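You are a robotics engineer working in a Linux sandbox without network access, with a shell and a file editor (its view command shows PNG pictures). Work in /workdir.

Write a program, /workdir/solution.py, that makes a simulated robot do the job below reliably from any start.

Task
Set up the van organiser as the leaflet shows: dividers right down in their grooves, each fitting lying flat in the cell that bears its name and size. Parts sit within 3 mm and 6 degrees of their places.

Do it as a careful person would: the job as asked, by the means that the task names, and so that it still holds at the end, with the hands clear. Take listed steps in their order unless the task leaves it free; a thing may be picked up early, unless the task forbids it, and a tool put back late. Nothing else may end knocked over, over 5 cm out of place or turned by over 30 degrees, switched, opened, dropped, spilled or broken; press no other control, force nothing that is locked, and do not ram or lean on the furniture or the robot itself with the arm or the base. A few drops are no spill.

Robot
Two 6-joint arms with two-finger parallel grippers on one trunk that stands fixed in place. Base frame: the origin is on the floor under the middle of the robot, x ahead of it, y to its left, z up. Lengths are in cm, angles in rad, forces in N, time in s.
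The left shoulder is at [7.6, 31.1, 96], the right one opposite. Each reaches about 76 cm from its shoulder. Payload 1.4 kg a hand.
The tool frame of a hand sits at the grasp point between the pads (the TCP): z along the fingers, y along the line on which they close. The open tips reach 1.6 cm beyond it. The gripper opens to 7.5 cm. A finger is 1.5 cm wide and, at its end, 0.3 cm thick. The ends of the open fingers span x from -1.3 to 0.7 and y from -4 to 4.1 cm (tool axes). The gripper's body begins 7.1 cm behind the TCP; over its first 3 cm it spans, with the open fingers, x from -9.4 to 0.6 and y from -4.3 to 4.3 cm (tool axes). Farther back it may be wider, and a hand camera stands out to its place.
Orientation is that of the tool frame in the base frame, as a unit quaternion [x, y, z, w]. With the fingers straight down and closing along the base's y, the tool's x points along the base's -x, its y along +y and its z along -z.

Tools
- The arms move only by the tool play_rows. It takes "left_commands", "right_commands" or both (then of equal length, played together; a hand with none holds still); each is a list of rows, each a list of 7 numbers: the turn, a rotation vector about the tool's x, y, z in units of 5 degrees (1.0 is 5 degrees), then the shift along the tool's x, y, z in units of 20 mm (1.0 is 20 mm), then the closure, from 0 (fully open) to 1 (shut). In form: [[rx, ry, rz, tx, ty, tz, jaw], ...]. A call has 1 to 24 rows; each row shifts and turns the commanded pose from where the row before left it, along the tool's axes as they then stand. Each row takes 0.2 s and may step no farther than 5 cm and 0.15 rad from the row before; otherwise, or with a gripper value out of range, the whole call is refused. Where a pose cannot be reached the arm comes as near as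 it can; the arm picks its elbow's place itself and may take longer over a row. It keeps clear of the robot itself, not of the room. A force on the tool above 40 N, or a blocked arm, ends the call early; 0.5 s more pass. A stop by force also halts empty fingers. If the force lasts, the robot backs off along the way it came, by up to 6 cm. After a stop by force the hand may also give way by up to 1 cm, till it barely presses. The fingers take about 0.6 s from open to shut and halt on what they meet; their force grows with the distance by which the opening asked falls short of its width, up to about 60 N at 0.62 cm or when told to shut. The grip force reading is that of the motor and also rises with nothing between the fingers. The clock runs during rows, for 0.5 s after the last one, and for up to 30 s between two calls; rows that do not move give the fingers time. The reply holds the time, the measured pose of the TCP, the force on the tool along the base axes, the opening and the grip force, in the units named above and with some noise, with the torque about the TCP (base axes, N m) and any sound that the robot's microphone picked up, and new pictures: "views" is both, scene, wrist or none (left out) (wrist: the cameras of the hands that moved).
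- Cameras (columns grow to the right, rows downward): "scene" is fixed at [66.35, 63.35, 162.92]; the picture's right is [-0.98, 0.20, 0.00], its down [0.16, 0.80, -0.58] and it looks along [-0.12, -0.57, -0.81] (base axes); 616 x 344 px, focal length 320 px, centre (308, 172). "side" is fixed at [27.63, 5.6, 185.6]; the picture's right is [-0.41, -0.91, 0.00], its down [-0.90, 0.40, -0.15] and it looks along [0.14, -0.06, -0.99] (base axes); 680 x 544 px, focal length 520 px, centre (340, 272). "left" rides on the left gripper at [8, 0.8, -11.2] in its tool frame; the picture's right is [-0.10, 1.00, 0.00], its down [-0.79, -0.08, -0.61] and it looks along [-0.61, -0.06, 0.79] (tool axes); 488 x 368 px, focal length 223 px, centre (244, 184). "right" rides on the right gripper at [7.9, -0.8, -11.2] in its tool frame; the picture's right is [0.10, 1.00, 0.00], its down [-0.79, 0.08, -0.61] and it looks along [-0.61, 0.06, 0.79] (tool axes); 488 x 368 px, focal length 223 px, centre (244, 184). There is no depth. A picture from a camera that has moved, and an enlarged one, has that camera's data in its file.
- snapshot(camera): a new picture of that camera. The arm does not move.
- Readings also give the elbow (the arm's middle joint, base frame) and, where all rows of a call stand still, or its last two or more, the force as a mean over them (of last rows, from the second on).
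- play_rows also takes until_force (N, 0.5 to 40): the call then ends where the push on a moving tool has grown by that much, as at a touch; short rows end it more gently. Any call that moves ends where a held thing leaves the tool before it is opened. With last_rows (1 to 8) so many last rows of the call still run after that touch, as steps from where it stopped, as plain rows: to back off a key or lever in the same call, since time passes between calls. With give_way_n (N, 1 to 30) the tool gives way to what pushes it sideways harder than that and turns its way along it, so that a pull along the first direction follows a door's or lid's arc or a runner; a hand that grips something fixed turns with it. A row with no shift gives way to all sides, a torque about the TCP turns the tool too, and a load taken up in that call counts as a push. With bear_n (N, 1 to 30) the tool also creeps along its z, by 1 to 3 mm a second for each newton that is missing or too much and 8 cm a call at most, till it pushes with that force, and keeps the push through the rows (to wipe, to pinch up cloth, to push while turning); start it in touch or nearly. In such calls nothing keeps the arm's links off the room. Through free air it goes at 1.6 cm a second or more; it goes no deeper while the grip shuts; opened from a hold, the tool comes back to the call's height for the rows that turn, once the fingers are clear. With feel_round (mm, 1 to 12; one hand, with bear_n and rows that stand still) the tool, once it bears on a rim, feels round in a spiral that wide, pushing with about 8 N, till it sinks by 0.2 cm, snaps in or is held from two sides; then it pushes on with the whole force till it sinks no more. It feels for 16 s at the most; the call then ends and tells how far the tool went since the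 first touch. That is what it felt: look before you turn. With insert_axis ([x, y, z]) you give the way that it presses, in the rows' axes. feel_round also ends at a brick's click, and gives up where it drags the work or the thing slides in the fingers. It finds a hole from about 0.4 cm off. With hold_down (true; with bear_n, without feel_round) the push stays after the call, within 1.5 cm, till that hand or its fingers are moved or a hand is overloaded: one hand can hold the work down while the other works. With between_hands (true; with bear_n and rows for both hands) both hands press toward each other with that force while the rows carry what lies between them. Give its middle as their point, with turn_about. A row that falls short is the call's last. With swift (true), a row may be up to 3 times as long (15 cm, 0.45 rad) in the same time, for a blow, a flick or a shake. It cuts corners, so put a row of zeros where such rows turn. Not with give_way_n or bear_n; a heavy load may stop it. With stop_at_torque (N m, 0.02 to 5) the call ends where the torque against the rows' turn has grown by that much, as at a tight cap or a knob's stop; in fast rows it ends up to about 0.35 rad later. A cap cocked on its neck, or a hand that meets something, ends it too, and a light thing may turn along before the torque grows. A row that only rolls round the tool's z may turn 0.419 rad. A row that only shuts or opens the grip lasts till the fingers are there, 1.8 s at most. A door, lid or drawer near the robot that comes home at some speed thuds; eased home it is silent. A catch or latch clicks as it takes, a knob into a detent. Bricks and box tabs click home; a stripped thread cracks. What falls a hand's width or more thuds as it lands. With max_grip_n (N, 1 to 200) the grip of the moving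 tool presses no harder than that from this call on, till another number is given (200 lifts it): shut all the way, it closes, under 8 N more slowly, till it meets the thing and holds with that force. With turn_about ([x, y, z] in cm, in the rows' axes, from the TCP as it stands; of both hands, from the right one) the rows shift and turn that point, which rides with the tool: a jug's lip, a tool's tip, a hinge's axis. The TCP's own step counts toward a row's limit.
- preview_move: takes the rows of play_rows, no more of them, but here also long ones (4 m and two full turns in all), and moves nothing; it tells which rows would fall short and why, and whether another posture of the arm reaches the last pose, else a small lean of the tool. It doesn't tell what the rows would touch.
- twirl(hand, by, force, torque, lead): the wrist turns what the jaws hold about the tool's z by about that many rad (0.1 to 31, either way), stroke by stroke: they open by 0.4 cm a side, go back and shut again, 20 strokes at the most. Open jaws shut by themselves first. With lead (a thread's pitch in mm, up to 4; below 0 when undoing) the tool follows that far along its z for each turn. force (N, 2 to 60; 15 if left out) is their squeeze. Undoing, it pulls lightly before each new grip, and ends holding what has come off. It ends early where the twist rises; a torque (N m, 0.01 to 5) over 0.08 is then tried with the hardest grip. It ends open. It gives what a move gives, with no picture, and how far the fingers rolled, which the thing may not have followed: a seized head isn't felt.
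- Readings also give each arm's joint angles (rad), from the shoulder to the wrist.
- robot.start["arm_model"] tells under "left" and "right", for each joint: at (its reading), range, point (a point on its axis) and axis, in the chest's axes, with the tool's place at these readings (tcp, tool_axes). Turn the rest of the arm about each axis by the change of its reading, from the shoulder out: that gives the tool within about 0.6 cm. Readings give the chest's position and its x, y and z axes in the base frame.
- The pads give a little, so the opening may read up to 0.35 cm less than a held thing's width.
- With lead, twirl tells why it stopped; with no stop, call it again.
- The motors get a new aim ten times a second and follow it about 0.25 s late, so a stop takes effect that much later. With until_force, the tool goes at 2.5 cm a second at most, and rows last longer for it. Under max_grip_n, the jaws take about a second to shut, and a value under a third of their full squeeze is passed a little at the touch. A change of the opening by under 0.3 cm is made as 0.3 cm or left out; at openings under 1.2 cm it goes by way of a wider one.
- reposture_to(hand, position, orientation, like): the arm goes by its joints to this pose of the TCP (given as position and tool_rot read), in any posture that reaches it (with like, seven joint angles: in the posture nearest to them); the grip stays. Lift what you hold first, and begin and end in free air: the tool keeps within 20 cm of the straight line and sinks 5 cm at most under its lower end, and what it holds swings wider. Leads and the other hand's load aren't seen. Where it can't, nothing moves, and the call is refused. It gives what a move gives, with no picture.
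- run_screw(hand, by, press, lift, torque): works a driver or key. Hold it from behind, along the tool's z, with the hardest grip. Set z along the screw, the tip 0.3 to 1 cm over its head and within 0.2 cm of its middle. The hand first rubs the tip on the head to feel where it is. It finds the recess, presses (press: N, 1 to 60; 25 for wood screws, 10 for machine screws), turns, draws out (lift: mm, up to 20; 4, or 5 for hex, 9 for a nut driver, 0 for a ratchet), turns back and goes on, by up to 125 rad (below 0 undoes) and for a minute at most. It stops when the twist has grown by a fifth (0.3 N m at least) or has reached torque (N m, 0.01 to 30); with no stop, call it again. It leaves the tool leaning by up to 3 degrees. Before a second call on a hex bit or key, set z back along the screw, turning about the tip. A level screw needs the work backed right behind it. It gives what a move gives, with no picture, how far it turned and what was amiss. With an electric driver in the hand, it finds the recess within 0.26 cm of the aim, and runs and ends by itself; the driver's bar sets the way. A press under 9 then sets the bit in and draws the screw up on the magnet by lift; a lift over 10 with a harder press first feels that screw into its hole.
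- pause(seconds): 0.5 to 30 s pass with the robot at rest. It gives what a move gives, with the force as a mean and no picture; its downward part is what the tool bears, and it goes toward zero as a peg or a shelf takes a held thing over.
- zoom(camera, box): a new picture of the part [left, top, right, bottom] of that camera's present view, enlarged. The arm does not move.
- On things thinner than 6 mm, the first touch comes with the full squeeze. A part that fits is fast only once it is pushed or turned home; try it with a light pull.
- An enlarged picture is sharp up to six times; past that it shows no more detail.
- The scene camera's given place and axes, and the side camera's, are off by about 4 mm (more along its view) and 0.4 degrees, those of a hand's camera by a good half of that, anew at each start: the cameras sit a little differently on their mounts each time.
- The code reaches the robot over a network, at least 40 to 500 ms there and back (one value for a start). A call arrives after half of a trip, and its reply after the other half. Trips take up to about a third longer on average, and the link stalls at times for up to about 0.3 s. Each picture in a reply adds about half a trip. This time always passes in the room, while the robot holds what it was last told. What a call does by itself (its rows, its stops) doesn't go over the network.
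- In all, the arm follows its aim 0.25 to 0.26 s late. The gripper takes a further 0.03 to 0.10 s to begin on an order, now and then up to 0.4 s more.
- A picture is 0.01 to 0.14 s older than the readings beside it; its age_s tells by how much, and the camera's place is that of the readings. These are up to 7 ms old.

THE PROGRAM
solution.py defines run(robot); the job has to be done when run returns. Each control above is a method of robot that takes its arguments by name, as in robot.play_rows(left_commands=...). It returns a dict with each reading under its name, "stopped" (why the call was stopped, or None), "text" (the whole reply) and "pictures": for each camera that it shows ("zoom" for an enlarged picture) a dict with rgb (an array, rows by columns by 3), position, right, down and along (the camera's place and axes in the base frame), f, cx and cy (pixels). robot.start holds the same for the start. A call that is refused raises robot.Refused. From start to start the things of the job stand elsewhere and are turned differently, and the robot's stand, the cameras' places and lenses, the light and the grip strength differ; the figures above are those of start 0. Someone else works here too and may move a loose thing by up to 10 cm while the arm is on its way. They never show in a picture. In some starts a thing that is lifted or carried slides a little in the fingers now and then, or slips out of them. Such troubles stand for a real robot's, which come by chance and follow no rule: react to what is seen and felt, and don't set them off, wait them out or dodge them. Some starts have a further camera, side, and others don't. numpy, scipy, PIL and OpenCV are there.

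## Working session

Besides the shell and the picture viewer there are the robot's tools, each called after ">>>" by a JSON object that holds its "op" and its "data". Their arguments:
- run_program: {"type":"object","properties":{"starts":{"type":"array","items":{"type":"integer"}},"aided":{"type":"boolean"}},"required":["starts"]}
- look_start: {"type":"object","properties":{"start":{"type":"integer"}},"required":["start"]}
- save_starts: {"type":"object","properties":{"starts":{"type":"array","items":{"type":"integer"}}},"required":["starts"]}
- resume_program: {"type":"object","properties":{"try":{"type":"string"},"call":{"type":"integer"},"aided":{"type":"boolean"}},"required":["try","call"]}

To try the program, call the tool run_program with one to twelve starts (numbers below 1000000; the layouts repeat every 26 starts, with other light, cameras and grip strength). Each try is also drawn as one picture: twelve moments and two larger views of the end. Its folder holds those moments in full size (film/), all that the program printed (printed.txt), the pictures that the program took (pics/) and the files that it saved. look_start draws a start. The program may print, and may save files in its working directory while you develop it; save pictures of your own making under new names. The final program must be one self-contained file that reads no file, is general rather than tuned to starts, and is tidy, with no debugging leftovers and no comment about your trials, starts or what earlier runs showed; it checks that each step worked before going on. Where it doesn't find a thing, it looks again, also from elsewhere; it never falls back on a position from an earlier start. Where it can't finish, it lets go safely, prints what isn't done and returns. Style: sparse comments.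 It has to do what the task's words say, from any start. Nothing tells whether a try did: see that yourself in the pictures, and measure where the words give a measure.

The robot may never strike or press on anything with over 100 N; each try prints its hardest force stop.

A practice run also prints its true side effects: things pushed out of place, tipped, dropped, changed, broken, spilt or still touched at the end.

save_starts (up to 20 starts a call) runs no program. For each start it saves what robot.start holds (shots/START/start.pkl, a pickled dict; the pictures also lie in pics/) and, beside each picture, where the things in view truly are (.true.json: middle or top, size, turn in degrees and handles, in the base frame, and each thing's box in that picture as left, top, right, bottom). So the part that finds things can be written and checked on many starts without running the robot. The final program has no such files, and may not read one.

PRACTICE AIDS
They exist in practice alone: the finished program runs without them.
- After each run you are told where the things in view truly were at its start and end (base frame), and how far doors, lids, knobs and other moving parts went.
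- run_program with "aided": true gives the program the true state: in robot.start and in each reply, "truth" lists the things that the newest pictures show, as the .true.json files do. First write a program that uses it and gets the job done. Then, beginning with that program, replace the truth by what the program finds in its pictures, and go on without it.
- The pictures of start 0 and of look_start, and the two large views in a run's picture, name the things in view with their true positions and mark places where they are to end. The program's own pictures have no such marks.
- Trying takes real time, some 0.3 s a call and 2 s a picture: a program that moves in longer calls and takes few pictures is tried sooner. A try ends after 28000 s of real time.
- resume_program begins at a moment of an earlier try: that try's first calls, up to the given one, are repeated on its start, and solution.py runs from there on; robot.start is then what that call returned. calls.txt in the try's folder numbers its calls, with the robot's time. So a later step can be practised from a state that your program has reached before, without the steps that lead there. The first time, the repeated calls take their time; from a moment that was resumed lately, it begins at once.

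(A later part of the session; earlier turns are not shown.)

>>> {"op": "run_program", "data": {"starts": [260,261,262,266,268,269,270,271,272,274,275,277]}}

```text
start 260: the program ran to its end; ended at 1893 s after 1056 calls; force stops 0; side effects: none; picture: runs/042_start260/film.png
truly, at the start (base frame, cm): large cross middle [44.8, -18.5, 74.5], turned -83.0 degrees; yellow divider middle [47.8, 47.0, 75.0], turned -90.0 degrees; large tee middle [37.6, -6.0, 73.9], turned 107.0 degrees; yellow divider middle [47.8, 43.6, 75.0], turned -90.0 degrees; large elbow middle [61.7, 40.8, 74.5], turned 61.0 degrees; yellow divider middle [47.8, 40.2, 75.0], turned -90.0 degrees; large coupling middle [43.1, -33.8, 74.5], turned 42.0 degrees; small coupling middle [71.7, 39.0, 73.9], turned 28.0 degrees; yellow divider middle [47.8, 36.8, 75.0], turned -90.0 degrees; small elbow middle [64.7, -16.6, 74.2], turned -55.0 degrees; yellow divider middle [47.8, 33.4, 75.0], turned -90.0 degrees; small tee middle [69.7, -27.6, 74.2], turned 65.0 degrees; yellow divider middle [47.8, 30.0, 75.0], turned -90.0 degrees; small cross middle [55.3, -18.5, 74.2], turned -85.0 degrees; van organiser middle [56.3, 7.0, 75.2], turned -90.0 degrees; organiser kit board middle [55.3, 7.0, 73.2], turned -90.0 degrees
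truly, at the end (base frame, cm): large cross middle [61.1, 18.6, 74.9], turned -89.0 degrees; yellow divider middle [51.1, 18.7, 75.4], turned -90.0 degrees; large tee middle [61.2, 8.1, 74.9], turned -90.0 degrees; yellow divider middle [51.1, 9.7, 75.4], turned -90.0 degrees; large elbow middle [61.1, -0.8, 74.9], turned -90.0 degrees; yellow divider middle [51.1, 0.7, 75.4], turned -90.0 degrees; large coupling middle [61.3, -8.2, 74.9], turned 2.0 degrees; small coupling middle [51.1, 21.8, 74.6], turned 1.0 degrees; yellow divider middle [61.2, 12.7, 75.4], turned -90.0 degrees; small elbow middle [51.1, 14.1, 74.6], turned -90.0 degrees; yellow divider middle [61.2, 3.7, 75.4], turned -90.0 degrees; small tee middle [51.1, 5.4, 74.6], turned -90.0 degrees; yellow divider middle [61.2, -5.3, 75.4], turned -90.0 degrees; small cross middle [51.1, -5.3, 74.6], turned 0.0 degrees
All dividers and fittings are in place.

start 261: the program ran to its end; ended at 2133 s after 1134 calls; force stops 0; side effects: none; picture: runs/042_start261/film.png
truly, at the start (base frame, cm): large cross middle [39.9, -28.0, 74.5], turned 166.0 degrees; yellow divider middle [47.8, 37.0, 75.0], turned -90.0 degrees; large tee middle [52.2, -47.8, 73.8], turned -141.0 degrees; yellow divider middle [47.8, 33.6, 75.0], turned -90.0 degrees; large elbow middle [72.8, 27.5, 73.9], turned -173.0 degrees; yellow divider middle [47.8, 30.2, 75.0], turned -90.0 degrees; large coupling middle [38.1, -20.0, 74.1], turned -174.0 degrees; small coupling middle [62.0, 20.6, 74.2], turned 126.0 degrees; yellow divider middle [47.8, 26.8, 75.0], turned -90.0 degrees; small elbow middle [69.6, -29.7, 74.2], turned 169.0 degrees; yellow divider middle [47.8, 23.4, 75.0], turned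 -90.0 degrees; small tee middle [64.1, -38.0, 74.2], turned -170.0 degrees; yellow divider middle [47.8, 20.0, 75.0], turned -90.0 degrees; small cross middle [54.2, -30.5, 74.2], turned -171.0 degrees; blue thermometer middle [64.8, 47.4, 74.3], turned -90.0 degrees; red thermometer middle [64.8, 54.6, 74.3], turned -90.0 degrees
truly, at the end (base frame, cm): large cross middle [61.2, 9.0, 74.9], turned -180.0 degrees; yellow divider middle [51.1, 9.0, 75.4], turned -90.0 degrees; large tee middle [61.3, -1.5, 74.9], turned -89.0 degrees; yellow divider middle [51.2, 0.0, 75.4], turned -90.0 degrees; large elbow middle [61.2, -10.5, 74.9], turned -92.0 degrees; yellow divider middle [51.1, -9.0, 75.4], turned -90.0 degrees; large coupling middle [61.2, -18.1, 74.9], turned -179.0 degrees; small coupling middle [51.0, 11.9, 74.6], turned -179.0 degrees; yellow divider middle [61.3, 3.0, 75.4], turned -90.0 degrees; small elbow middle [51.3, 4.4, 74.6], turned -90.0 degrees; yellow divider middle [61.3, -6.0, 75.4], turned -90.0 degrees; small tee middle [51.2, -4.5, 74.6], turned -89.0 degrees; yellow divider middle [61.3, -15.0, 75.4], turned -90.0 degrees; small cross middle [51.1, -15.0, 74.6], turned -90.0 degrees
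All dividers and fittings are in place.

start 262: the program ran to its end; ended at 1840 s after 1042 calls; force stops 0; side effects: none; picture: runs/042_start262/film.png
truly, at the start (base frame, cm): large cross middle [40.3, -29.3, 74.5], turned -8.0 degrees; yellow divider middle [47.8, 37.0, 75.0], turned -90.0 degrees; large tee middle [38.5, -44.9, 74.0], turned 102.0 degrees; yellow divider middle [47.8, 33.6, 75.0], turned -90.0 degrees; large elbow middle [67.4, 25.1, 74.5], turned 52.0 degrees; yellow divider middle [47.8, 30.2, 75.0], turned -90.0 degrees; large coupling middle [48.4, -46.3, 74.2], turned 82.0 degrees; small coupling middle [73.8, 35.3, 73.0], turned 91.0 degrees; yellow divider middle [47.8, 26.8, 75.0], turned -90.0 degrees; small elbow middle [72.5, -35.8, 73.6], turned 172.0 degrees; yellow divider middle [47.8, 23.4, 75.0], turned -90.0 degrees; small tee middle [64.7, -25.5, 74.2], turned 1.0 degrees; yellow divider middle [47.8, 20.0, 75.0], turned -90.0 degrees; small cross middle [55.3, -28.5, 74.2], turned -85.0 degrees; blue thermometer middle [64.8, 47.4, 74.3], turned -90.0 degrees; red thermometer middle [64.8, 54.6, 74.3], turned -90.0 degrees
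truly, at the end (base frame, cm): large cross middle [60.9, 9.1, 74.9], turned -180.0 degrees; yellow divider middle [50.8, 9.1, 75.4], turned -90.0 degrees; large tee middle [60.9, -1.5, 74.9], turned -90.0 degrees; yellow divider middle [50.8, 0.1, 75.4], turned -90.0 degrees; large elbow middle [61.0, -10.4, 74.9], turned -88.0 degrees; yellow divider middle [50.9, -9.0, 75.4], turned -90.0 degrees; large coupling middle [61.1, -17.9, 74.9], turned -180.0 degrees; small coupling middle [50.7, 12.1, 74.6], turned 0.0 degrees; yellow divider middle [60.9, 3.1, 75.4], turned -90.0 degrees; small elbow middle [50.8, 4.4, 74.6], turned -91.0 degrees; yellow divider middle [60.9, -5.9, 75.4], turned -90.0 degrees; small tee middle [51.0, -4.4, 74.6], turned -90.0 degrees; yellow divider middle [61.1, -14.9, 75.4], turned -90.0 degrees; small cross middle [50.9, -15.0, 74.6], turned -90.0 degrees
All dividers and fittings are in place.

start 266: the program ran to its end; ended at 1516 s after 849 calls; force stops 0; side effects: none; picture: runs/042_start266/film.png
truly, at the start (base frame, cm): large cross middle [30.1, -19.1, 74.5], turned -117.0 degrees; yellow divider middle [37.8, 47.0, 75.0], turned -90.0 degrees; large tee middle [44.1, -34.6, 74.5], turned -173.0 degrees; yellow divider middle [37.8, 43.6, 75.0], turned -90.0 degrees; large elbow middle [58.1, 42.4, 74.5], turned 105.0 degrees; yellow divider middle [37.8, 40.2, 75.0], turned -90.0 degrees; large coupling middle [35.2, -33.7, 74.5], turned -149.0 degrees; small coupling middle [64.5, 33.5, 73.0], turned -82.0 degrees; yellow divider middle [37.8, 36.8, 75.0], turned -90.0 degrees; small elbow middle [58.6, -16.9, 74.2], turned -72.0 degrees; yellow divider middle [37.8, 33.4, 75.0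], turned -90.0 degrees; small tee middle [58.6, -30.2, 74.2], turned 158.0 degrees; yellow divider middle [37.8, 30.0, 75.0], turned -90.0 degrees; small cross middle [45.9, -17.8, 74.2], turned -94.0 degrees; van organiser middle [46.3, 7.0, 75.2], turned -90.0 degrees; organiser kit board middle [45.3, 7.0, 73.2], turned -90.0 degrees
truly, at the end (base frame, cm): large cross middle [51.0, 18.9, 74.9], turned -90.0 degrees; yellow divider middle [40.9, 19.0, 75.4], turned -91.0 degrees; large tee middle [51.1, 8.5, 74.9], turned -90.0 degrees; yellow divider middle [40.9, 10.0, 75.4], turned -90.0 degrees; large elbow middle [51.0, -0.7, 74.9], turned -90.0 degrees; yellow divider middle [40.9, 1.0, 75.4], turned -91.0 degrees; large coupling middle [50.8, -8.1, 74.9], turned 180.0 degrees; small coupling middle [41.1, 22.0, 74.6], turned 179.0 degrees; yellow divider middle [51.1, 12.9, 75.4], turned -90.0 degrees; small elbow middle [40.9, 14.5, 74.6], turned -89.0 degrees; yellow divider middle [51.0, 3.9, 75.4], turned -90.0 degrees; small tee middle [41.0, 5.6, 74.6], turned -91.0 degrees; yellow divider middle [50.9, -5.1, 75.4], turned -90.0 degrees; small cross middle [40.8, -5.0, 74.6], turned -91.0 degrees; blue thermometer middle [54.8, 57.4, 74.3], turned -90.0 degrees; red thermometer middle [54.8, 64.6, 74.3], turned -90.0 degrees
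All dividers and fittings are in place.

start 268: the program ran to its end; ended at 1888 s after 930 calls; force stops 0; side effects: none; picture: runs/042_start268/film.png
truly, at the start (base frame, cm): large cross middle [34.5, -30.0, 74.5], turned 179.0 degrees; yellow divider middle [42.8, 27.0, 75.0], turned -90.0 degrees; large tee middle [47.2, -51.8, 74.5], turned -128.0 degrees; yellow divider middle [42.8, 23.6, 75.0], turned -90.0 degrees; large elbow middle [59.7, 10.5, 74.5], turned 37.0 degrees; yellow divider middle [42.8, 20.2, 75.0], turned -90.0 degrees; large coupling middle [39.3, -55.9, 74.2], turned 98.0 degrees; small coupling middle [72.3, 17.5, 73.0], turned -127.0 degrees; yellow divider middle [42.8, 16.8, 75.0], turned -90.0 degrees; small elbow middle [69.6, -44.9, 73.0], turned 1.0 degrees; yellow divider middle [42.8, 13.4, 75.0], turned -90.0 degrees; small tee middle [60.8, -49.5, 74.2], turned -82.0 degrees; yellow divider middle [42.8, 10.0, 75.0], turned -90.0 degrees; small cross middle [35.8, -44.0, 74.2], turned 144.0 degrees; blue thermometer middle [59.8, 37.4, 74.3], turned -90.0 degrees; red thermometer middle [59.8, 44.6, 74.3], turned -90.0 degrees
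truly, at the end (base frame, cm): large cross middle [56.1, -0.9, 74.9], turned 91.0 degrees; yellow divider middle [46.1, -1.0, 75.4], turned -90.0 degrees; large tee middle [56.4, -11.4, 74.9], turned -91.0 degrees; yellow divider middle [46.1, -10.0, 75.4], turned -90.0 degrees; large elbow middle [56.3, -20.5, 74.9], turned -90.0 degrees; yellow divider middle [46.2, -19.0, 75.4], turned -90.0 degrees; large coupling middle [56.3, -28.0, 74.9], turned -179.0 degrees; small coupling middle [46.1, 2.1, 74.6], turned -179.0 degrees; yellow divider middle [56.2, -6.9, 75.4], turned -90.0 degrees; small elbow middle [46.1, -5.5, 74.6], turned -88.0 degrees; yellow divider middle [56.3, -15.9, 75.4], turned -90.0 degrees; small tee middle [46.1, -14.5, 74.6], turned -90.0 degrees; yellow divider middle [56.3, -25.0, 75.4], turned -90.0 degrees; small cross middle [46.2, -24.9, 74.6], turned 90.0 degrees
All dividers and fittings are in place.

start 269: the program ran to its end; ended at 1826 s after 1054 calls; force stops 0; side effects: none; picture: runs/042_start269/film.png
truly, at the start (base frame, cm): large cross middle [43.3, -29.2, 74.5], turned -40.0 degrees; yellow divider middle [47.8, 37.0, 75.0], turned -90.0 degrees; large tee middle [50.9, -40.7, 74.5], turned -155.0 degrees; yellow divider middle [47.8, 33.6, 75.0], turned -90.0 degrees; large elbow middle [61.1, 26.2, 74.5], turned 152.0 degrees; yellow divider middle [47.8, 30.2, 75.0], turned -90.0 degrees; large coupling middle [38.2, -39.2, 74.2], turned -159.0 degrees; small coupling middle [69.4, 31.2, 74.2], turned -3.0 degrees; yellow divider middle [47.8, 26.8, 75.0], turned -90.0 degrees; small elbow middle [65.6, -33.2, 74.2], turned -12.0 degrees; yellow divider middle [47.8, 23.4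, 75.0], turned -90.0 degrees; small tee middle [75.3, -33.2, 73.0], turned 12.0 degrees; yellow divider middle [47.8, 20.0, 75.0], turned -90.0 degrees; small cross middle [60.8, -41.7, 74.2], turned -179.0 degrees; van organiser middle [56.3, -3.0, 75.2], turned -90.0 degrees; organiser kit board middle [55.3, -3.0, 73.2], turned -90.0 degrees
truly, at the end (base frame, cm): large cross middle [61.2, 9.1, 74.9], turned 0.0 degrees; yellow divider middle [51.0, 9.0, 75.4], turned -89.0 degrees; large tee middle [61.2, -1.6, 74.9], turned -91.0 degrees; yellow divider middle [51.0, 0.0, 75.4], turned -89.0 degrees; large elbow middle [61.2, -10.4, 74.9], turned -90.0 degrees; yellow divider middle [51.1, -9.0, 75.4], turned -90.0 degrees; large coupling middle [61.3, -17.9, 74.9], turned -180.0 degrees; small coupling middle [50.9, 12.0, 74.6], turned 0.0 degrees; yellow divider middle [61.2, 3.1, 75.4], turned -90.0 degrees; small elbow middle [51.0, 4.4, 74.6], turned -89.0 degrees; yellow divider middle [61.2, -5.9, 75.4], turned -90.0 degrees; small tee middle [51.1, -4.5, 74.6], turned -90.0 degrees; yellow divider middle [61.3, -14.9, 75.4], turned -90.0 degrees; small cross middle [51.1, -15.0, 74.6], turned -90.0 degrees
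All dividers and fittings are in place.

start 270: the program ran to its end; ended at 1367 s after 789 calls; force stops 0; side effects: none; picture: runs/042_start270/film.png
truly, at the start (base frame, cm): large cross middle [29.8, -33.7, 74.5], turned 19.0 degrees; yellow divider middle [37.8, 37.0, 75.0], turned -90.0 degrees; large tee middle [47.3, -37.9, 74.5], turned 176.0 degrees; yellow divider middle [37.8, 33.6, 75.0], turned -90.0 degrees; large elbow middle [60.6, 28.6, 74.5], turned -62.0 degrees; yellow divider middle [37.8, 30.2, 75.0], turned -90.0 degrees; large coupling middle [33.9, -44.0, 74.5], turned -19.0 degrees; small coupling middle [53.8, 33.5, 74.2], turned -90.0 degrees; yellow divider middle [37.8, 26.8, 75.0], turned -90.0 degrees; small elbow middle [56.2, -25.4, 74.2], turned 82.0 degrees; yellow divider middle [37.8, 23.4, 75.0], turned -90.0 degrees; small tee middle [57.0, -35.6, 74.2], turned -126.0 degrees; yellow divider middle [37.8, 20.0, 75.0], turned -90.0 degrees; small cross middle [45.3, -28.5, 74.2], turned -85.0 degrees; blue thermometer middle [54.8, 47.4, 74.3], turned -90.0 degrees; red thermometer middle [54.8, 54.6, 74.3], turned -90.0 degrees
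truly, at the end (base frame, cm): large cross middle [51.3, 9.0, 74.9], turned 180.0 degrees; yellow divider middle [41.2, 9.0, 75.4], turned -90.0 degrees; large tee middle [51.2, -1.4, 74.9], turned -90.0 degrees; yellow divider middle [41.2, 0.0, 75.4], turned -90.0 degrees; large elbow middle [51.2, -10.5, 74.9], turned -90.0 degrees; yellow divider middle [41.1, -9.0, 75.4], turned -90.0 degrees; large coupling middle [51.3, -18.0, 74.9], turned 0.0 degrees; small coupling middle [41.3, 12.0, 74.6], turned 180.0 degrees; yellow divider middle [51.3, 3.0, 75.4], turned -90.0 degrees; small elbow middle [41.2, 4.5, 74.6], turned -89.0 degrees; yellow divider middle [51.2, -6.0, 75.4], turned -90.0 degrees; small tee middle [41.2, -4.5, 74.6], turned -90.0 degrees; yellow divider middle [51.2, -14.9, 75.4], turned -90.0 degrees; small cross middle [41.1, -14.9, 74.6], turned -90.0 degrees; blue thermometer middle [54.8, 47.4, 74.3], turned -90.0 degrees; red thermometer middle [54.8, 54.6, 74.3], turned -90.0 degrees
All dividers and fittings are in place.

start 271: the program ran to its end; ended at 1443 s after 866 calls; force stops 0; side effects: none; picture: runs/042_start271/film.png
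truly, at the start (base frame, cm): large cross middle [28.9, -29.5, 74.2], turned 41.0 degrees; yellow divider middle [37.8, 37.0, 75.0], turned -90.0 degrees; large tee middle [47.1, -44.9, 74.5], turned -77.0 degrees; yellow divider middle [37.8, 33.6, 75.0], turned -90.0 degrees; large elbow middle [50.1, 28.1, 74.5], turned 119.0 degrees; yellow divider middle [37.8, 30.2, 75.0], turned -90.0 degrees; large coupling middle [26.7, -13.8, 73.3], turned 102.0 degrees; small coupling middle [63.5, 26.0, 73.6], turned 145.0 degrees; yellow divider middle [37.8, 26.8, 75.0], turned -90.0 degrees; small elbow middle [55.8, -28.5, 74.2], turned -99.0 degrees; yellow divider middle [37.8, 23.4, 75.0], turned -90.0 degrees; small tee middle [60.9, -36.4, 74.2], turned -16.0 degrees; yellow divider middle [37.8, 20.0, 75.0], turned -90.0 degrees; small cross middle [45.5, -31.8, 74.2], turned -138.0 degrees; van organiser middle [46.3, -3.0, 75.2], turned -90.0 degrees; organiser kit board middle [45.3, -3.0, 73.2], turned -90.0 degrees
truly, at the end (base frame, cm): large cross middle [51.3, 9.0, 74.9], turned 90.0 degrees; yellow divider middle [41.1, 9.0, 75.4], turned -90.0 degrees; large tee middle [51.1, -1.5, 74.9], turned -90.0 degrees; yellow divider middle [41.0, 0.0, 75.4], turned -90.0 degrees; large elbow middle [51.2, -10.5, 74.9], turned -91.0 degrees; yellow divider middle [41.0, -9.0, 75.4], turned -90.0 degrees; large coupling middle [51.0, -18.2, 74.9], turned 1.0 degrees; small coupling middle [41.0, 12.0, 74.6], turned -180.0 degrees; yellow divider middle [51.2, 3.0, 75.4], turned -90.0 degrees; small elbow middle [41.0, 4.4, 74.6], turned -90.0 degrees; yellow divider middle [51.1, -6.0, 75.4], turned -90.0 degrees; small tee middle [41.1, -4.5, 74.6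], turned -90.0 degrees; yellow divider middle [51.1, -15.0, 75.4], turned -90.0 degrees; small cross middle [41.1, -15.0, 74.6], turned -180.0 degrees; blue thermometer middle [54.8, 47.4, 74.3], turned -90.0 degrees; square parts block middle [57.9, 51.0, 73.3], turned -90.0 degrees
All dividers and fittings are in place.

start 272: the program ran to its end; ended at 1873 s after 942 calls; force stops 0; side effects: none; picture: runs/042_start272/film.png
truly, at the start (base frame, cm): large cross middle [33.9, -31.6, 74.2], turned 41.0 degrees; yellow divider middle [42.8, 27.0, 75.0], turned -90.0 degrees; large tee middle [49.3, -50.8, 74.5], turned -169.0 degrees; yellow divider middle [42.8, 23.6, 75.0], turned -90.0 degrees; large elbow middle [57.0, 18.5, 74.5], turned 77.0 degrees; yellow divider middle [42.8, 20.2, 75.0], turned -90.0 degrees; large coupling middle [39.0, -54.3, 74.5], turned 113.0 degrees; small coupling middle [70.0, 20.7, 73.0], turned 94.0 degrees; yellow divider middle [42.8, 16.8, 75.0], turned -90.0 degrees; small elbow middle [58.9, -35.7, 74.2], turned -155.0 degrees; yellow divider middle [42.8, 13.4, 75.0], turned -90.0 degrees; small tee middle [63.6, -47.6, 74.2], turned -106.0 degrees; yellow divider middle [42.8, 10.0, 75.0], turned -90.0 degrees; small cross middle [48.9, -39.3, 74.2], turned -164.0 degrees; blue thermometer middle [59.8, 37.4, 74.3], turned -90.0 degrees; red thermometer middle [59.8, 44.6, 74.3], turned -90.0 degrees
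truly, at the end (base frame, cm): large cross middle [56.0, -1.0, 74.9], turned -180.0 degrees; yellow divider middle [46.0, -1.0, 75.4], turned -89.0 degrees; large tee middle [56.1, -11.3, 74.9], turned -89.0 degrees; yellow divider middle [46.0, -10.0, 75.4], turned -89.0 degrees; large elbow middle [56.2, -20.5, 74.9], turned -89.0 degrees; yellow divider middle [46.2, -19.0, 75.4], turned -89.0 degrees; large coupling middle [56.4, -27.9, 74.9], turned -179.0 degrees; small coupling middle [45.9, 2.0, 74.6], turned 1.0 degrees; yellow divider middle [56.1, -6.9, 75.4], turned -89.0 degrees; small elbow middle [46.0, -5.6, 74.6], turned -90.0 degrees; yellow divider middle [56.2, -15.9, 75.4], turned -89.0 degrees; small tee middle [46.0, -14.5, 74.6], turned -90.0 degrees; yellow divider middle [56.3, -24.9, 75.4], turned -89.0 degrees; small cross middle [46.4, -25.0, 74.6], turned -179.0 degrees; blue valve cap middle [58.3, 51.5, 73.5], turned -90.0 degrees
All dividers and fittings are in place.

start 274: the program ran to its end; ended at 1849 s after 978 calls; force stops 0; side effects: none; picture: runs/042_start274/film.png
truly, at the start (base frame, cm): large cross middle [33.4, -11.4, 74.1], turned -174.0 degrees; yellow divider middle [42.8, 47.0, 75.0], turned -90.0 degrees; large tee middle [49.4, -33.4, 74.5], turned 8.0 degrees; yellow divider middle [42.8, 43.6, 75.0], turned -90.0 degrees; large elbow middle [62.8, 40.5, 74.5], turned -172.0 degrees; yellow divider middle [42.8, 40.2, 75.0], turned -90.0 degrees; large coupling middle [38.4, -35.0, 74.5], turned -106.0 degrees; small coupling middle [65.1, 22.6, 74.2], turned 86.0 degrees; yellow divider middle [42.8, 36.8, 75.0], turned -90.0 degrees; small elbow middle [64.6, -19.1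, 74.2], turned 19.0 degrees; yellow divider middle [42.8, 33.4, 75.0], turned -90.0 degrees; small tee middle [64.2, -27.3, 74.2], turned -157.0 degrees; yellow divider middle [42.8, 30.0, 75.0], turned -90.0 degrees; small cross middle [53.2, -20.6, 74.2], turned -156.0 degrees; van organiser middle [51.3, 7.0, 75.2], turned -90.0 degrees; organiser kit board middle [50.3, 7.0, 73.2], turned -90.0 degrees
truly, at the end (base frame, cm): large cross middle [56.3, 19.0, 74.9], turned -89.0 degrees; yellow divider middle [46.2, 19.0, 75.4], turned -90.0 degrees; large tee middle [56.3, 8.6, 74.9], turned -90.0 degrees; yellow divider middle [46.2, 10.0, 75.4], turned -90.0 degrees; large elbow middle [56.3, -0.6, 74.9], turned -90.0 degrees; yellow divider middle [46.3, 1.0, 75.4], turned -90.0 degrees; large coupling middle [56.4, -7.9, 74.9], turned -180.0 degrees; small coupling middle [46.2, 22.0, 74.6], turned 180.0 degrees; yellow divider middle [56.3, 13.0, 75.4], turned -90.0 degrees; small elbow middle [46.3, 14.3, 74.6], turned -90.0 degrees; yellow divider middle [56.3, 4.0, 75.4], turned -90.0 degrees; small tee middle [46.2, 5.5, 74.6], turned -90.0 degrees; yellow divider middle [56.4, -5.0, 75.4], turned -90.0 degrees; small cross middle [46.3, -5.0, 74.6], turned -90.0 degrees
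All dividers and fittings are in place.

start 275: the program ran to its end; ended at 1552 s after 916 calls; force stops 0; side effects: none; picture: runs/042_start275/film.png
truly, at the start (base frame, cm): large cross middle [31.4, -26.1, 74.5], turned -178.0 degrees; yellow divider middle [37.8, 42.0, 75.0], turned -90.0 degrees; large tee middle [51.6, -37.6, 74.5], turned 39.0 degrees; yellow divider middle [37.8, 38.6, 75.0], turned -90.0 degrees; large elbow middle [64.5, 29.6, 73.3], turned 70.0 degrees; yellow divider middle [37.8, 35.2, 75.0], turned -90.0 degrees; large coupling middle [30.7, -37.1, 74.5], turned -67.0 degrees; small coupling middle [50.3, 36.8, 74.2], turned -25.0 degrees; yellow divider middle [37.8, 31.8, 75.0], turned -90.0 degrees; small elbow middle [55.8, -27.7, 74.2], turned 13.0 degrees; yellow divider middle [37.8, 28.4, 75.0], turned -90.0 degrees; small tee middle [64.8, -26.1, 73.3], turned -53.0 degrees; yellow divider middle [37.8, 25.0, 75.0], turned -90.0 degrees; small cross middle [39.9, -40.7, 74.0], turned -68.0 degrees; van organiser middle [46.3, 2.0, 75.2], turned -90.0 degrees; organiser kit board middle [45.3, 2.0, 73.2], turned -90.0 degrees
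truly, at the end (base frame, cm): large cross middle [51.1, 13.8, 74.9], turned 180.0 degrees; yellow divider middle [41.1, 13.8, 75.4], turned -90.0 degrees; large tee middle [51.1, 3.4, 74.9], turned -90.0 degrees; yellow divider middle [41.0, 4.8, 75.4], turned -90.0 degrees; large elbow middle [51.1, -5.8, 74.9], turned -90.0 degrees; yellow divider middle [41.0, -4.2, 75.4], turned -90.0 degrees; large coupling middle [50.9, -13.2, 74.9], turned 0.0 degrees; small coupling middle [41.1, 16.7, 74.6], turned 0.0 degrees; yellow divider middle [51.2, 7.8, 75.4], turned -90.0 degrees; small elbow middle [41.2, 9.3, 74.6], turned -90.0 degrees; yellow divider middle [51.1, -1.2, 75.4], turned -90.0 degrees; small tee middle [41.0, 0.3, 74.6], turned -90.0 degrees; yellow divider middle [51.0, -10.2, 75.4], turned -90.0 degrees; small cross middle [41.1, -10.2, 74.6], turned 0.0 degrees; blue thermometer middle [54.8, 52.4, 74.3], turned -90.0 degrees; red thermometer middle [54.8, 59.6, 74.3], turned -90.0 degrees
All dividers and fittings are in place.

start 277: the program ran to its end; ended at 1750 s after 1009 calls; force stops 0; side effects: none; picture: runs/042_start277/film.png
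truly, at the start (base frame, cm): large cross middle [42.5, -49.2, 74.5], turned -78.0 degrees; yellow divider middle [42.8, 32.0, 75.0], turned -90.0 degrees; large tee middle [54.1, -45.6, 74.5], turned -80.0 degrees; yellow divider middle [42.8, 28.6, 75.0], turned -90.0 degrees; large elbow middle [65.1, 24.0, 74.5], turned 131.0 degrees; yellow divider middle [42.8, 25.2, 75.0], turned -90.0 degrees; large coupling middle [32.9, -48.9, 74.1], turned -16.0 degrees; small coupling middle [58.8, 28.5, 74.2], turned -90.0 degrees; yellow divider middle [42.8, 21.8, 75.0], turned -90.0 degrees; small elbow middle [69.8, -34.3, 73.0], turned -28.0 degrees; yellow divider middle [42.8, 18.4, 75.0], turned -90.0 degrees; small tee middle [66.1, -45.3, 74.2], turned -97.0 degrees; yellow divider middle [42.8, 15.0, 75.0], turned -90.0 degrees; small cross middle [44.0, -36.4, 74.2], turned -162.0 degrees; van organiser middle [51.3, -8.0, 75.2], turned -90.0 degrees; organiser kit board middle [50.3, -8.0, 73.2], turned -90.0 degrees
truly, at the end (base frame, cm): large cross middle [56.1, 3.8, 74.9], turned 90.0 degrees; yellow divider middle [46.2, 3.8, 75.4], turned -90.0 degrees; large tee middle [56.3, -6.6, 74.9], turned -90.0 degrees; yellow divider middle [46.2, -5.1, 75.4], turned -89.0 degrees; large elbow middle [56.2, -15.6, 74.9], turned -90.0 degrees; yellow divider middle [46.2, -14.1, 75.4], turned -90.0 degrees; large coupling middle [56.4, -23.1, 74.9], turned 0.0 degrees; small coupling middle [46.1, 6.8, 74.6], turned 180.0 degrees; yellow divider middle [56.3, -2.1, 75.4], turned -90.0 degrees; small elbow middle [46.2, -0.7, 74.6], turned -90.0 degrees; yellow divider middle [56.2, -11.1, 75.4], turned -90.0 degrees; small tee middle [46.2, -9.7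, 74.6], turned -90.0 degrees; yellow divider middle [56.3, -20.1, 75.4], turned -90.0 degrees; small cross middle [46.2, -20.2, 74.6], turned -180.0 degrees
All dividers and fittings are in place.
```

```bash
cd /workdir && ls runs/042_start271 && cat runs/042_start271/printed.txt && cat > dev/score.py <<'E'
import numpy as np,sys
# order: Lcross, d, Ltee, d, Lelbow, d, Lcoup, Scoup, d, Selbow, d, Stee, d, Scross  (x y yaw)
TG=np.array([(5.05,12),(-5.05,12),(5.05,1.5),(-5.05,3),(5.05,-7.5),(-5.05,-6),(5.05,-15),(-5.05,15),(5.05,6),(-5.05,7.5),(5.05,-3),(-5.05,-1.5),(5.05,-12),(-5.05,-12)])
N='Lcross d Ltee d Lelbow d Lcoup Scoup d Selbow d Stee d Scross'.split();D=np.array([n=='d' for n in N])
for line in sys.stdin:
    if not line.strip(): continue
    st,*v=line.split();v=np.array(v,float).reshape(14,3)
    a,b=TG[D]@[1,1j],v[D,:2]@[1,1j];r=((b-b.mean())*np.conj(a-a.mean())).sum();r/=abs(r);o=b.mean()-r*a.mean()
    e=np.abs(v[:,:2]@[1,1j]-(o+r*(TG@[1,1j])))*10;y=np.abs((v[:,2]-np.degrees(np.angle(r))+45)%90-45)
    print(st,'worst %.1f mm (%s), %.1f deg (%s); mean %.1f mm'%(e.max(),N[e.argmax()],y.max(),N[y.argmax()],e[~D].mean()))
E
python3 dev/score.py <<'E'
260 61.1 18.6 -89 51.1 18.7 -90 61.2 8.1 -90 51.1 9.7 -90 61.1 -0.8 -90 51.1 0.7 -90 61.3 -8.2 2 51.1 21.8 1 61.2 12.7 -90 51.1 14.1 -90 61.2 3.7 -90 51.1 5.4 -90 61.2 -5.3 -90 51.1 -5.3 0
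261 61.2 9.0 -180 51.1 9.0 -90 61.3 -1.5 -89 51.2 0.0 -90 61.2 -10.5 -92 51.1 -9.0 -90 61.2 -18.1 -179 51.0 11.9 -179 61.3 3.0 -90 51.3 4.4 -90 61.3 -6.0 -90 51.2 -4.5 -89 61.3 -15.0 -90 51.1 -15.0 -90
262 60.9 9.1 -180 50.8 9.1 -90 60.9 -1.5 -90 50.8 0.1 -90 61.0 -10.4 -88 50.9 -9.0 -90 61.1 -17.9 -180 50.7 12.1 0 60.9 3.1 -90 50.8 4.4 -91 60.9 -5.9 -90 51.0 -4.4 -90 61.1 -14.9 -90 50.9 -15.0 -90
266 51.0 18.9 -90 40.9 19.0 -91 51.1 8.5 -90 40.9 10.0 -90 51.0 -0.7 -90 40.9 1.0 -91 50.8 -8.1 180 41.1 22.0 179 51.1 12.9 -90 40.9 14.5 -89 51.0 3.9 -90 41.0 5.6 -91 50.9 -5.1 -90 40.8 -5.0 -91
268 56.1 -0.9 91 46.1 -1.0 -90 56.4 -11.4 -91 46.1 -10.0 -90 56.3 -20.5 -90 46.2 -19.0 -90 56.3 -28.0 -179 46.1 2.1 -179 56.2 -6.9 -90 46.1 -5.5 -88 56.3 -15.9 -90 46.1 -14.5 -90 56.3 -25.0 -90 46.2 -24.9 90
269 61.2 9.1 0 51.0 9.0 -89 61.2 -1.6 -91 51.0 0.0 -89 61.2 -10.4 -90 51.1 -9.0 -90 61.3 -17.9 -180 50.9 12.0 0 61.2 3.1 -90 51.0 4.4 -89 61.2 -5.9 -90 51.1 -4.5 -90 61.3 -14.9 -90 51.1 -15.0 -90
270 51.3 9.0 180 41.2 9.0 -90 51.2 -1.4 -90 41.2 0.0 -90 51.2 -10.5 -90 41.1 -9.0 -90 51.3 -18.0 0 41.3 12.0 180 51.3 3.0 -90 41.2 4.5 -89 51.2 -6.0 -90 41.2 -4.5 -90 51.2 -14.9 -90 41.1 -14.9 -90
271 51.3 9.0 90 41.1 9.0 -90 51.1 -1.5 -90 41.0 0.0 -90 51.2 -10.5 -91 41.0 -9.0 -90 51.0 -18.2 1 41.0 12.0 -180 51.2 3.0 -90 41.0 4.4 -90 51.1 -6.0 -90 41.1 -4.5 -90 51.1 -15.0 -90 41.1 -15.0 -180
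272 56.0 -1.0 -180 46.0 -1.0 -89 56.1 -11.3 -89 46.0 -10.0 -89 56.2 -20.5 -89 46.2 -19.0 -89 56.4 -27.9 -179 45.9 2.0 1 56.1 -6.9 -89 46.0 -5.6 -90 56.2 -15.9 -89 46.0 -14.5 -90 56.3 -24.9 -89 46.4 -25.0 -179
274 56.3 19.0 -89 46.2 19.0 -90 56.3 8.6 -90 46.2 10.0 -90 56.3 -0.6 -90 46.3 1.0 -90 56.4 -7.9 -180 46.2 22.0 180 56.3 13.0 -90 46.3 14.3 -90 56.3 4.0 -90 46.2 5.5 -90 56.4 -5.0 -90 46.3 -5.0 -90
275 51.1 13.8 180 41.1 13.8 -90 51.1 3.4 -90 41.0 4.8 -90 51.1 -5.8 -90 41.0 -4.2 -90 50.9 -13.2 0 41.1 16.7 0 51.2 7.8 -90 41.2 9.3 -90 51.1 -1.2 -90 41.0 0.3 -90 51.0 -10.2 -90 41.1 -10.2 0
277 56.1 3.8 90 46.2 3.8 -90 56.3 -6.6 -90 46.2 -5.1 -89 56.2 -15.6 -90 46.2 -14.1 -90 56.4 -23.1 0 46.1 6.8 180 56.3 -2.1 -90 46.2 -0.7 -90 56.2 -11.1 -90 46.2 -9.7 -90 56.3 -20.1 -90 46.2 -20.2 -180
E
head -c 1500 runs/042_start271/calls.txt
```

```text
calls.txt
film
film.png
pics
printed.txt
solution.py
All dividers and fittings are in place.
260 worst 2.0 mm (Stee), 2.0 deg (Lcoup); mean 1.1 mm
261 worst 1.8 mm (Scoup), 2.1 deg (Lelbow); mean 0.9 mm
262 worst 1.5 mm (Selbow), 1.6 deg (Lelbow); mean 0.8 mm
266 worst 1.6 mm (Stee), 1.4 deg (Selbow); mean 1.0 mm
268 worst 1.6 mm (Ltee), 1.7 deg (Selbow); mean 0.8 mm
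269 worst 1.9 mm (Ltee), 1.5 deg (Ltee); mean 0.8 mm
270 worst 1.1 mm (Ltee), 1.2 deg (Selbow); mean 0.7 mm
271 worst 2.0 mm (Lcoup), 1.2 deg (Lcoup); mean 1.1 mm
272 worst 1.9 mm (Scross), 0.6 deg (Lcross); mean 1.1 mm
274 worst 2.0 mm (Selbow), 0.8 deg (Lcross); mean 0.8 mm
275 worst 1.5 mm (Scross), 0.3 deg (Lcross); mean 1.1 mm
277 worst 2.0 mm (Lcross), 1.0 deg (d); mean 1.0 mm
1 4.6 s reposture_to
2 8.8 s play_rows
3 11.8 s play_rows
4 12.5 s play_rows
5 16.0 s play_rows
6 16.8 s play_rows
7 19.4 s play_rows
8 20.2 s play_rows
9 25.1 s play_rows
10 25.9 s play_rows
11 31.3 s play_rows
12 33.5 s play_rows
13 34.3 s play_rows
14 39.8 s play_rows
15 44.5 s play_rows
16 45.2 s play_rows
17 48.1 s play_rows
18 48.9 s play_rows
19 52.4 s play_rows
20 53.1 s play_rows
21 57.0 s play_rows
22 57.8 s play_rows
23 60.0 s play_rows
24 60.7 s play_rows
25 64.2 s play_rows
26 65.0 s play_rows
27 69.8 s play_rows
28 70.5 s play_rows
29 71.4 s reposture_to
30 76.8 s play_rows
31 78.8 s play_rows
32 84.1 s play_rows
33 86.9 s play_rows
34 87.6 s play_rows
35 91.8 s play_rows
36 92.5 s play_rows
37 97.4 s play_rows
38 98.2 s play_rows
39 101.9 s play_rows
40 102.6 s play_rows
41 105.1 s play_rows
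42 105.9 s play_rows
43 111.3 s play_rows
44 113.5 s play_rows
45 114.2 s play_rows
46 117.2 s play_rows
47 118.0 s play_rows
48 121.5 s play_rows
49 122.2 s play_rows
50 127.7 s play_rows
51 128.5 s play_rows
52 130.9 s play_rows
53 131.7 s play_rows
54 135.6 s play_rows
55 136.3 s play_rows
56 141.8 s play_rows
57 142.6 s play_rows
58 160.6 s play_rows
59 163.4 s play_rows
60 167.8 s play_rows
61 168.5 s play_rows
62 168.7 s zoom
63 173.4 s play_rows
64 178.8 s play_rows
65 179.6 s play_rows
66 180.3 s play_rows
67 180.4 s zoom
68 183.4 s play_rows
69 184.1 s play_rows
70 184.2 s zoom
71 191.2 s play_rows
72 191.9 s play_rows
73 192.7 s play_rows
74 192.8 s zoom
75 195.0 
```

View /workdir/runs/042_start271/film.png

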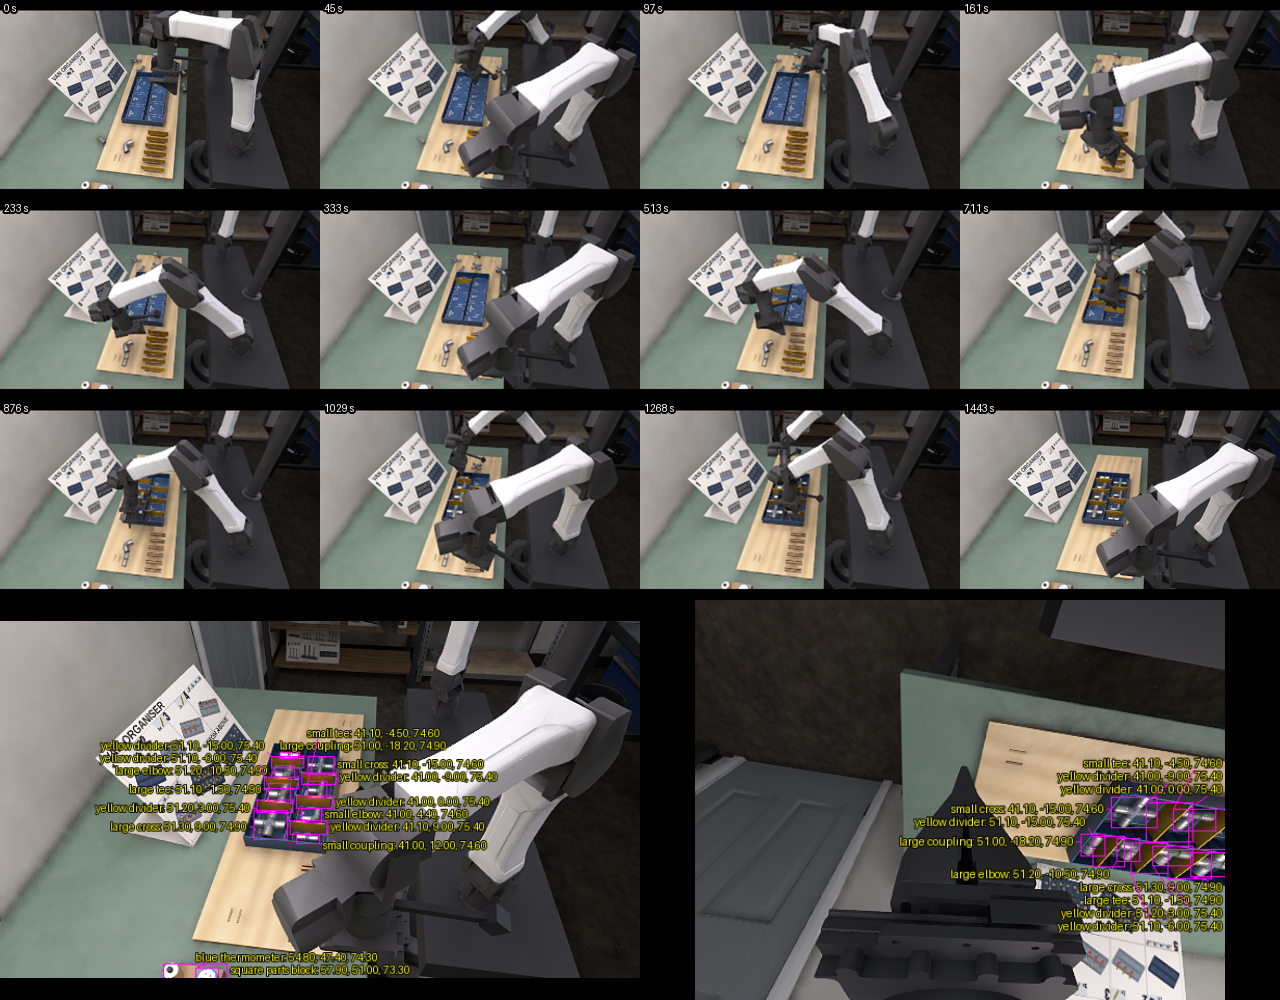

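```bash
cd /workdir; cmp solution.py dev/solution_042.py && echo same; for d in runs/042_*; do echo "$d calls=$(wc -l < $d/calls.txt) reposture=$(grep -c reposture_to $d/calls.txt) printed=$(wc -l < $d/printed.txt)"; done; head -20 runs/042_start271/calls.txt; cat runs/042_start271/printed.txt | head -30
```

```text
same
runs/042_start260 calls=1056 reposture=2 printed=1
runs/042_start261 calls=1134 reposture=3 printed=1
runs/042_start262 calls=1042 reposture=3 printed=1
runs/042_start266 calls=849 reposture=2 printed=1
runs/042_start268 calls=930 reposture=2 printed=1
runs/042_start269 calls=1054 reposture=3 printed=1
runs/042_start270 calls=789 reposture=2 printed=1
runs/042_start271 calls=866 reposture=3 printed=1
runs/042_start272 calls=942 reposture=2 printed=1
runs/042_start274 calls=978 reposture=3 printed=1
runs/042_start275 calls=916 reposture=2 printed=1
runs/042_start277 calls=1009 reposture=4 printed=1
1 4.6 s reposture_to
2 8.8 s play_rows
3 11.8 s play_rows
4 12.5 s play_rows
5 16.0 s play_rows
6 16.8 s play_rows
7 19.4 s play_rows
8 20.2 s play_rows
9 25.1 s play_rows
10 25.9 s play_rows
11 31.3 s play_rows
12 33.5 s play_rows
13 34.3 s play_rows
14 39.8 s play_rows
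15 44.5 s play_rows
16 45.2 s play_rows
17 48.1 s play_rows
18 48.9 s play_rows
19 52.4 s play_rows
20 53.1 s play_rows
All dividers and fittings are in place.
```

```bash
cd /workdir; ls runs/042_start271; ls dev | head -80; sed -n 1,60p dev/score.py
```

```text
calls.txt
film
film.png
pics
printed.txt
solution.py
__pycache__
aik.py
ba.py
build.py
cal.pkl
cal1.py
cal2.pkl
cal2.py
cal3.py
common.py
data.py
ed.py
ex.py
h1.py
inject_off.py
kin.py
log.txt
m1.py
m2.py
mont.py
ns.py
p1.py
p2.py
p3.py
p4.py
p5.py
p6.py
p7.py
prof.py
q1.py
q2.py
q3.py
q4.py
r1.py
r2.py
r3.py
r4.py
rig.py
s1.py
score.py
solution_028.py
solution_042.py
t1.py
t10.py
t11.py
t2.py
t3.py
t4.py
t5.py
t6.py
t7.py
t8.py
t9.py
trayfit0.py
u1.py
u2.py
v1.py
v2.py
v3.py
v4.py
v5.py
v6.py
v7.py
v8.py
vis0.py
w1.py
w2.py
w3.py
w4.py
w5.py
w6.py
w7.py
w8.py
wrap.py
x1.py
x2.py
x3.py
x4.py
x5.py
x6.py
import numpy as np,sys
# order: Lcross, d, Ltee, d, Lelbow, d, Lcoup, Scoup, d, Selbow, d, Stee, d, Scross  (x y yaw)
TG=np.array([(5.05,12),(-5.05,12),(5.05,1.5),(-5.05,3),(5.05,-7.5),(-5.05,-6),(5.05,-15),(-5.05,15),(5.05,6),(-5.05,7.5),(5.05,-3),(-5.05,-1.5),(5.05,-12),(-5.05,-12)])
N='Lcross d Ltee d Lelbow d Lcoup Scoup d Selbow d Stee d Scross'.split();D=np.array([n=='d' for n in N])
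for line in sys.stdin:
    if not line.strip(): continue
    st,*v=line.split();v=np.array(v,float).reshape(14,3)
    a,b=TG[D]@[1,1j],v[D,:2]@[1,1j];r=((b-b.mean())*np.conj(a-a.mean())).sum();r/=abs(r);o=b.mean()-r*a.mean()
    e=np.abs(v[:,:2]@[1,1j]-(o+r*(TG@[1,1j])))*10;y=np.abs((v[:,2]-np.degrees(np.angle(r))+45)%90-45)
    print(st,'worst %.1f mm (%s), %.1f deg (%s); mean %.1f mm'%(e.max(),N[e.argmax()],y.max(),N[y.argmax()],e[~D].mean()))
```

```bash
cd /workdir; grep -n "reposture\|def unfold\|def home\|Slipped\|class .*Exception\|raise " solution.py | head -80; for s in 261 262 269 271 274 277; do echo == $s; grep -n -B4 -A3 reposture_to runs/042_start$s/calls.txt | awk -F'[-:]' '{print $2}' | tr '\n' '|' ; echo; done
```

```text
22:class Trouble(Exception):
26:class Hopeless(Exception):
651:                    raise Trouble('the arm was stopped')
654:                raise Trouble(f'the {self.load.name} has slipped out')
660:            self.read(self.robot.reposture_to(hand=self.name, position=pose[:3, 3].tolist(), like=np.insert(aim, 2, 0).tolist(),
722:            raise Trouble('the hand met something')
1548:        raise Trouble('no free way for the hand')
1668:            raise Hopeless('the tray was not found')
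1674:            raise Trouble('the tray has moved')
1709:            raise Hopeless('the tray was not found')
1837:    def home_in(self, arm, part, edgewise):
1845:            raise Trouble(f'the {part.name} has gone')
1867:                raise Trouble(f'the {part.name} lies differently')
1872:            raise Trouble('the hand met something')
1879:            raise Trouble(f'the {part.name} was missed')
1893:                raise Trouble('the divider is stuck in the tray')
1939:            raise Trouble(f'the {part.name} has slid in the fingers')
1943:            raise Trouble(f'the {part.name} does not go down')
1965:                raise Trouble('the divider is not in its groove')
1969:            raise Trouble('the divider is not in its groove')
2010:                    raise Trouble(f'the {part.name} has slid in the fingers')
2015:                    raise trouble
2018:            raise Trouble(f'the {part.name} could not be set down')
2048:            raise Trouble('the hands cannot get at the divider')
2055:            raise Trouble('the divider cannot be handed over')
2058:            raise Trouble('the divider has slid in the fingers')
2074:            raise Trouble(f'the hands cannot get at the {part.name}')
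2103:            raise Hopeless('it is taking too long')
== 261
1 4.5 s reposture_to|2 7.0 s play_rows|3 12.5 s play_rows|4 14.0 s play_rows||26 67.9 s play_rows|27 68.8 s play_rows|28 74.1 s play_rows|29 75.0 s play_rows|30 76.0 s reposture_to|31 81.5 s play_rows|32 83.6 s play_rows|33 89.1 s play_rows||101 245.2 s play_rows|102 246.1 s play_rows|103 247.0 s play_rows|104 248.8 s play_rows|105 249.7 s reposture_to|106 251.0 s play_rows|107 252.9 s play_rows|108 254.5 s play_rows|
== 262
1 4.4 s reposture_to|2 7.1 s play_rows|3 12.5 s play_rows|4 14.1 s play_rows||26 65.7 s play_rows|27 66.5 s play_rows|28 71.6 s play_rows|29 72.4 s play_rows|30 73.4 s reposture_to|31 78.8 s play_rows|32 80.8 s play_rows|33 86.3 s play_rows||714 1256.3 s play_rows|715 1257.3 s play_rows|716 1258.1 s play_rows|717 1259.5 s play_rows|718 1260.3 s reposture_to|719 1261.5 s play_rows|720 1263.3 s play_rows|721 1264.8 s play_rows|
== 269
1 4.3 s reposture_to|2 6.5 s play_rows|3 11.9 s play_rows|4 13.4 s play_rows||28 73.3 s play_rows|29 74.1 s play_rows|30 78.9 s play_rows|31 79.7 s play_rows|32 80.6 s reposture_to|33 86.1 s play_rows|34 88.8 s play_rows|35 94.2 s play_rows||527 931.0 s zoom|528 932.4 s play_rows|529 933.2 s play_rows|530 934.9 s play_rows|531 935.6 s reposture_to|532 936.8 s play_rows|533 938.8 s play_rows|534 940.3 s play_rows|
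== 271
1 4.6 s reposture_to|2 8.8 s play_rows|3 11.8 s play_rows|4 12.5 s play_rows||25 64.2 s play_rows|26 65.0 s play_rows|27 69.8 s play_rows|28 70.5 s play_rows|29 71.4 s reposture_to|30 76.8 s play_rows|31 78.8 s play_rows|32 84.1 s play_rows||462 794.0 s play_rows|463 794.7 s play_rows|464 795.7 s play_rows|465 797.4 s play_rows|466 798.1 s reposture_to|467 799.1 s play_rows|468 800.9 s play_rows|469 802.2 s play_rows|
== 274
1 4.3 s reposture_to|2 8.6 s play_rows|3 14.3 s play_rows|4 15.6 s play_rows||28 78.8 s play_rows|29 84.3 s play_rows|30 86.9 s play_rows|31 87.8 s play_rows|32 88.9 s reposture_to|33 94.5 s play_rows|34 97.4 s play_rows|35 103.0 s play_rows||705 1314.2 s zoom|706 1315.9 s play_rows|707 1316.9 s play_rows|708 1318.7 s play_rows|709 1319.7 s reposture_to|710 1321.0 s play_rows|711 1323.0 s play_rows|712 1324.3 s play_rows|
== 277
1 4.5 s reposture_to|2 6.9 s play_rows|3 10.8 s play_rows|4 11.6 s play_rows||26 67.4 s play_rows|27 68.2 s play_rows|28 73.6 s play_rows|29 74.4 s play_rows|30 75.5 s reposture_to|31 80.9 s play_rows|32 82.7 s play_rows|33 88.3 s play_rows||510 923.0 s play_rows|511 924.2 s play_rows|512 926.4 s play_rows|513 927.4 s play_rows|514 928.2 s reposture_to|515 929.1 s reposture_to|516 930.3 s play_rows|517 935.7 s play_rows|518 936.5 s play_rows|
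```

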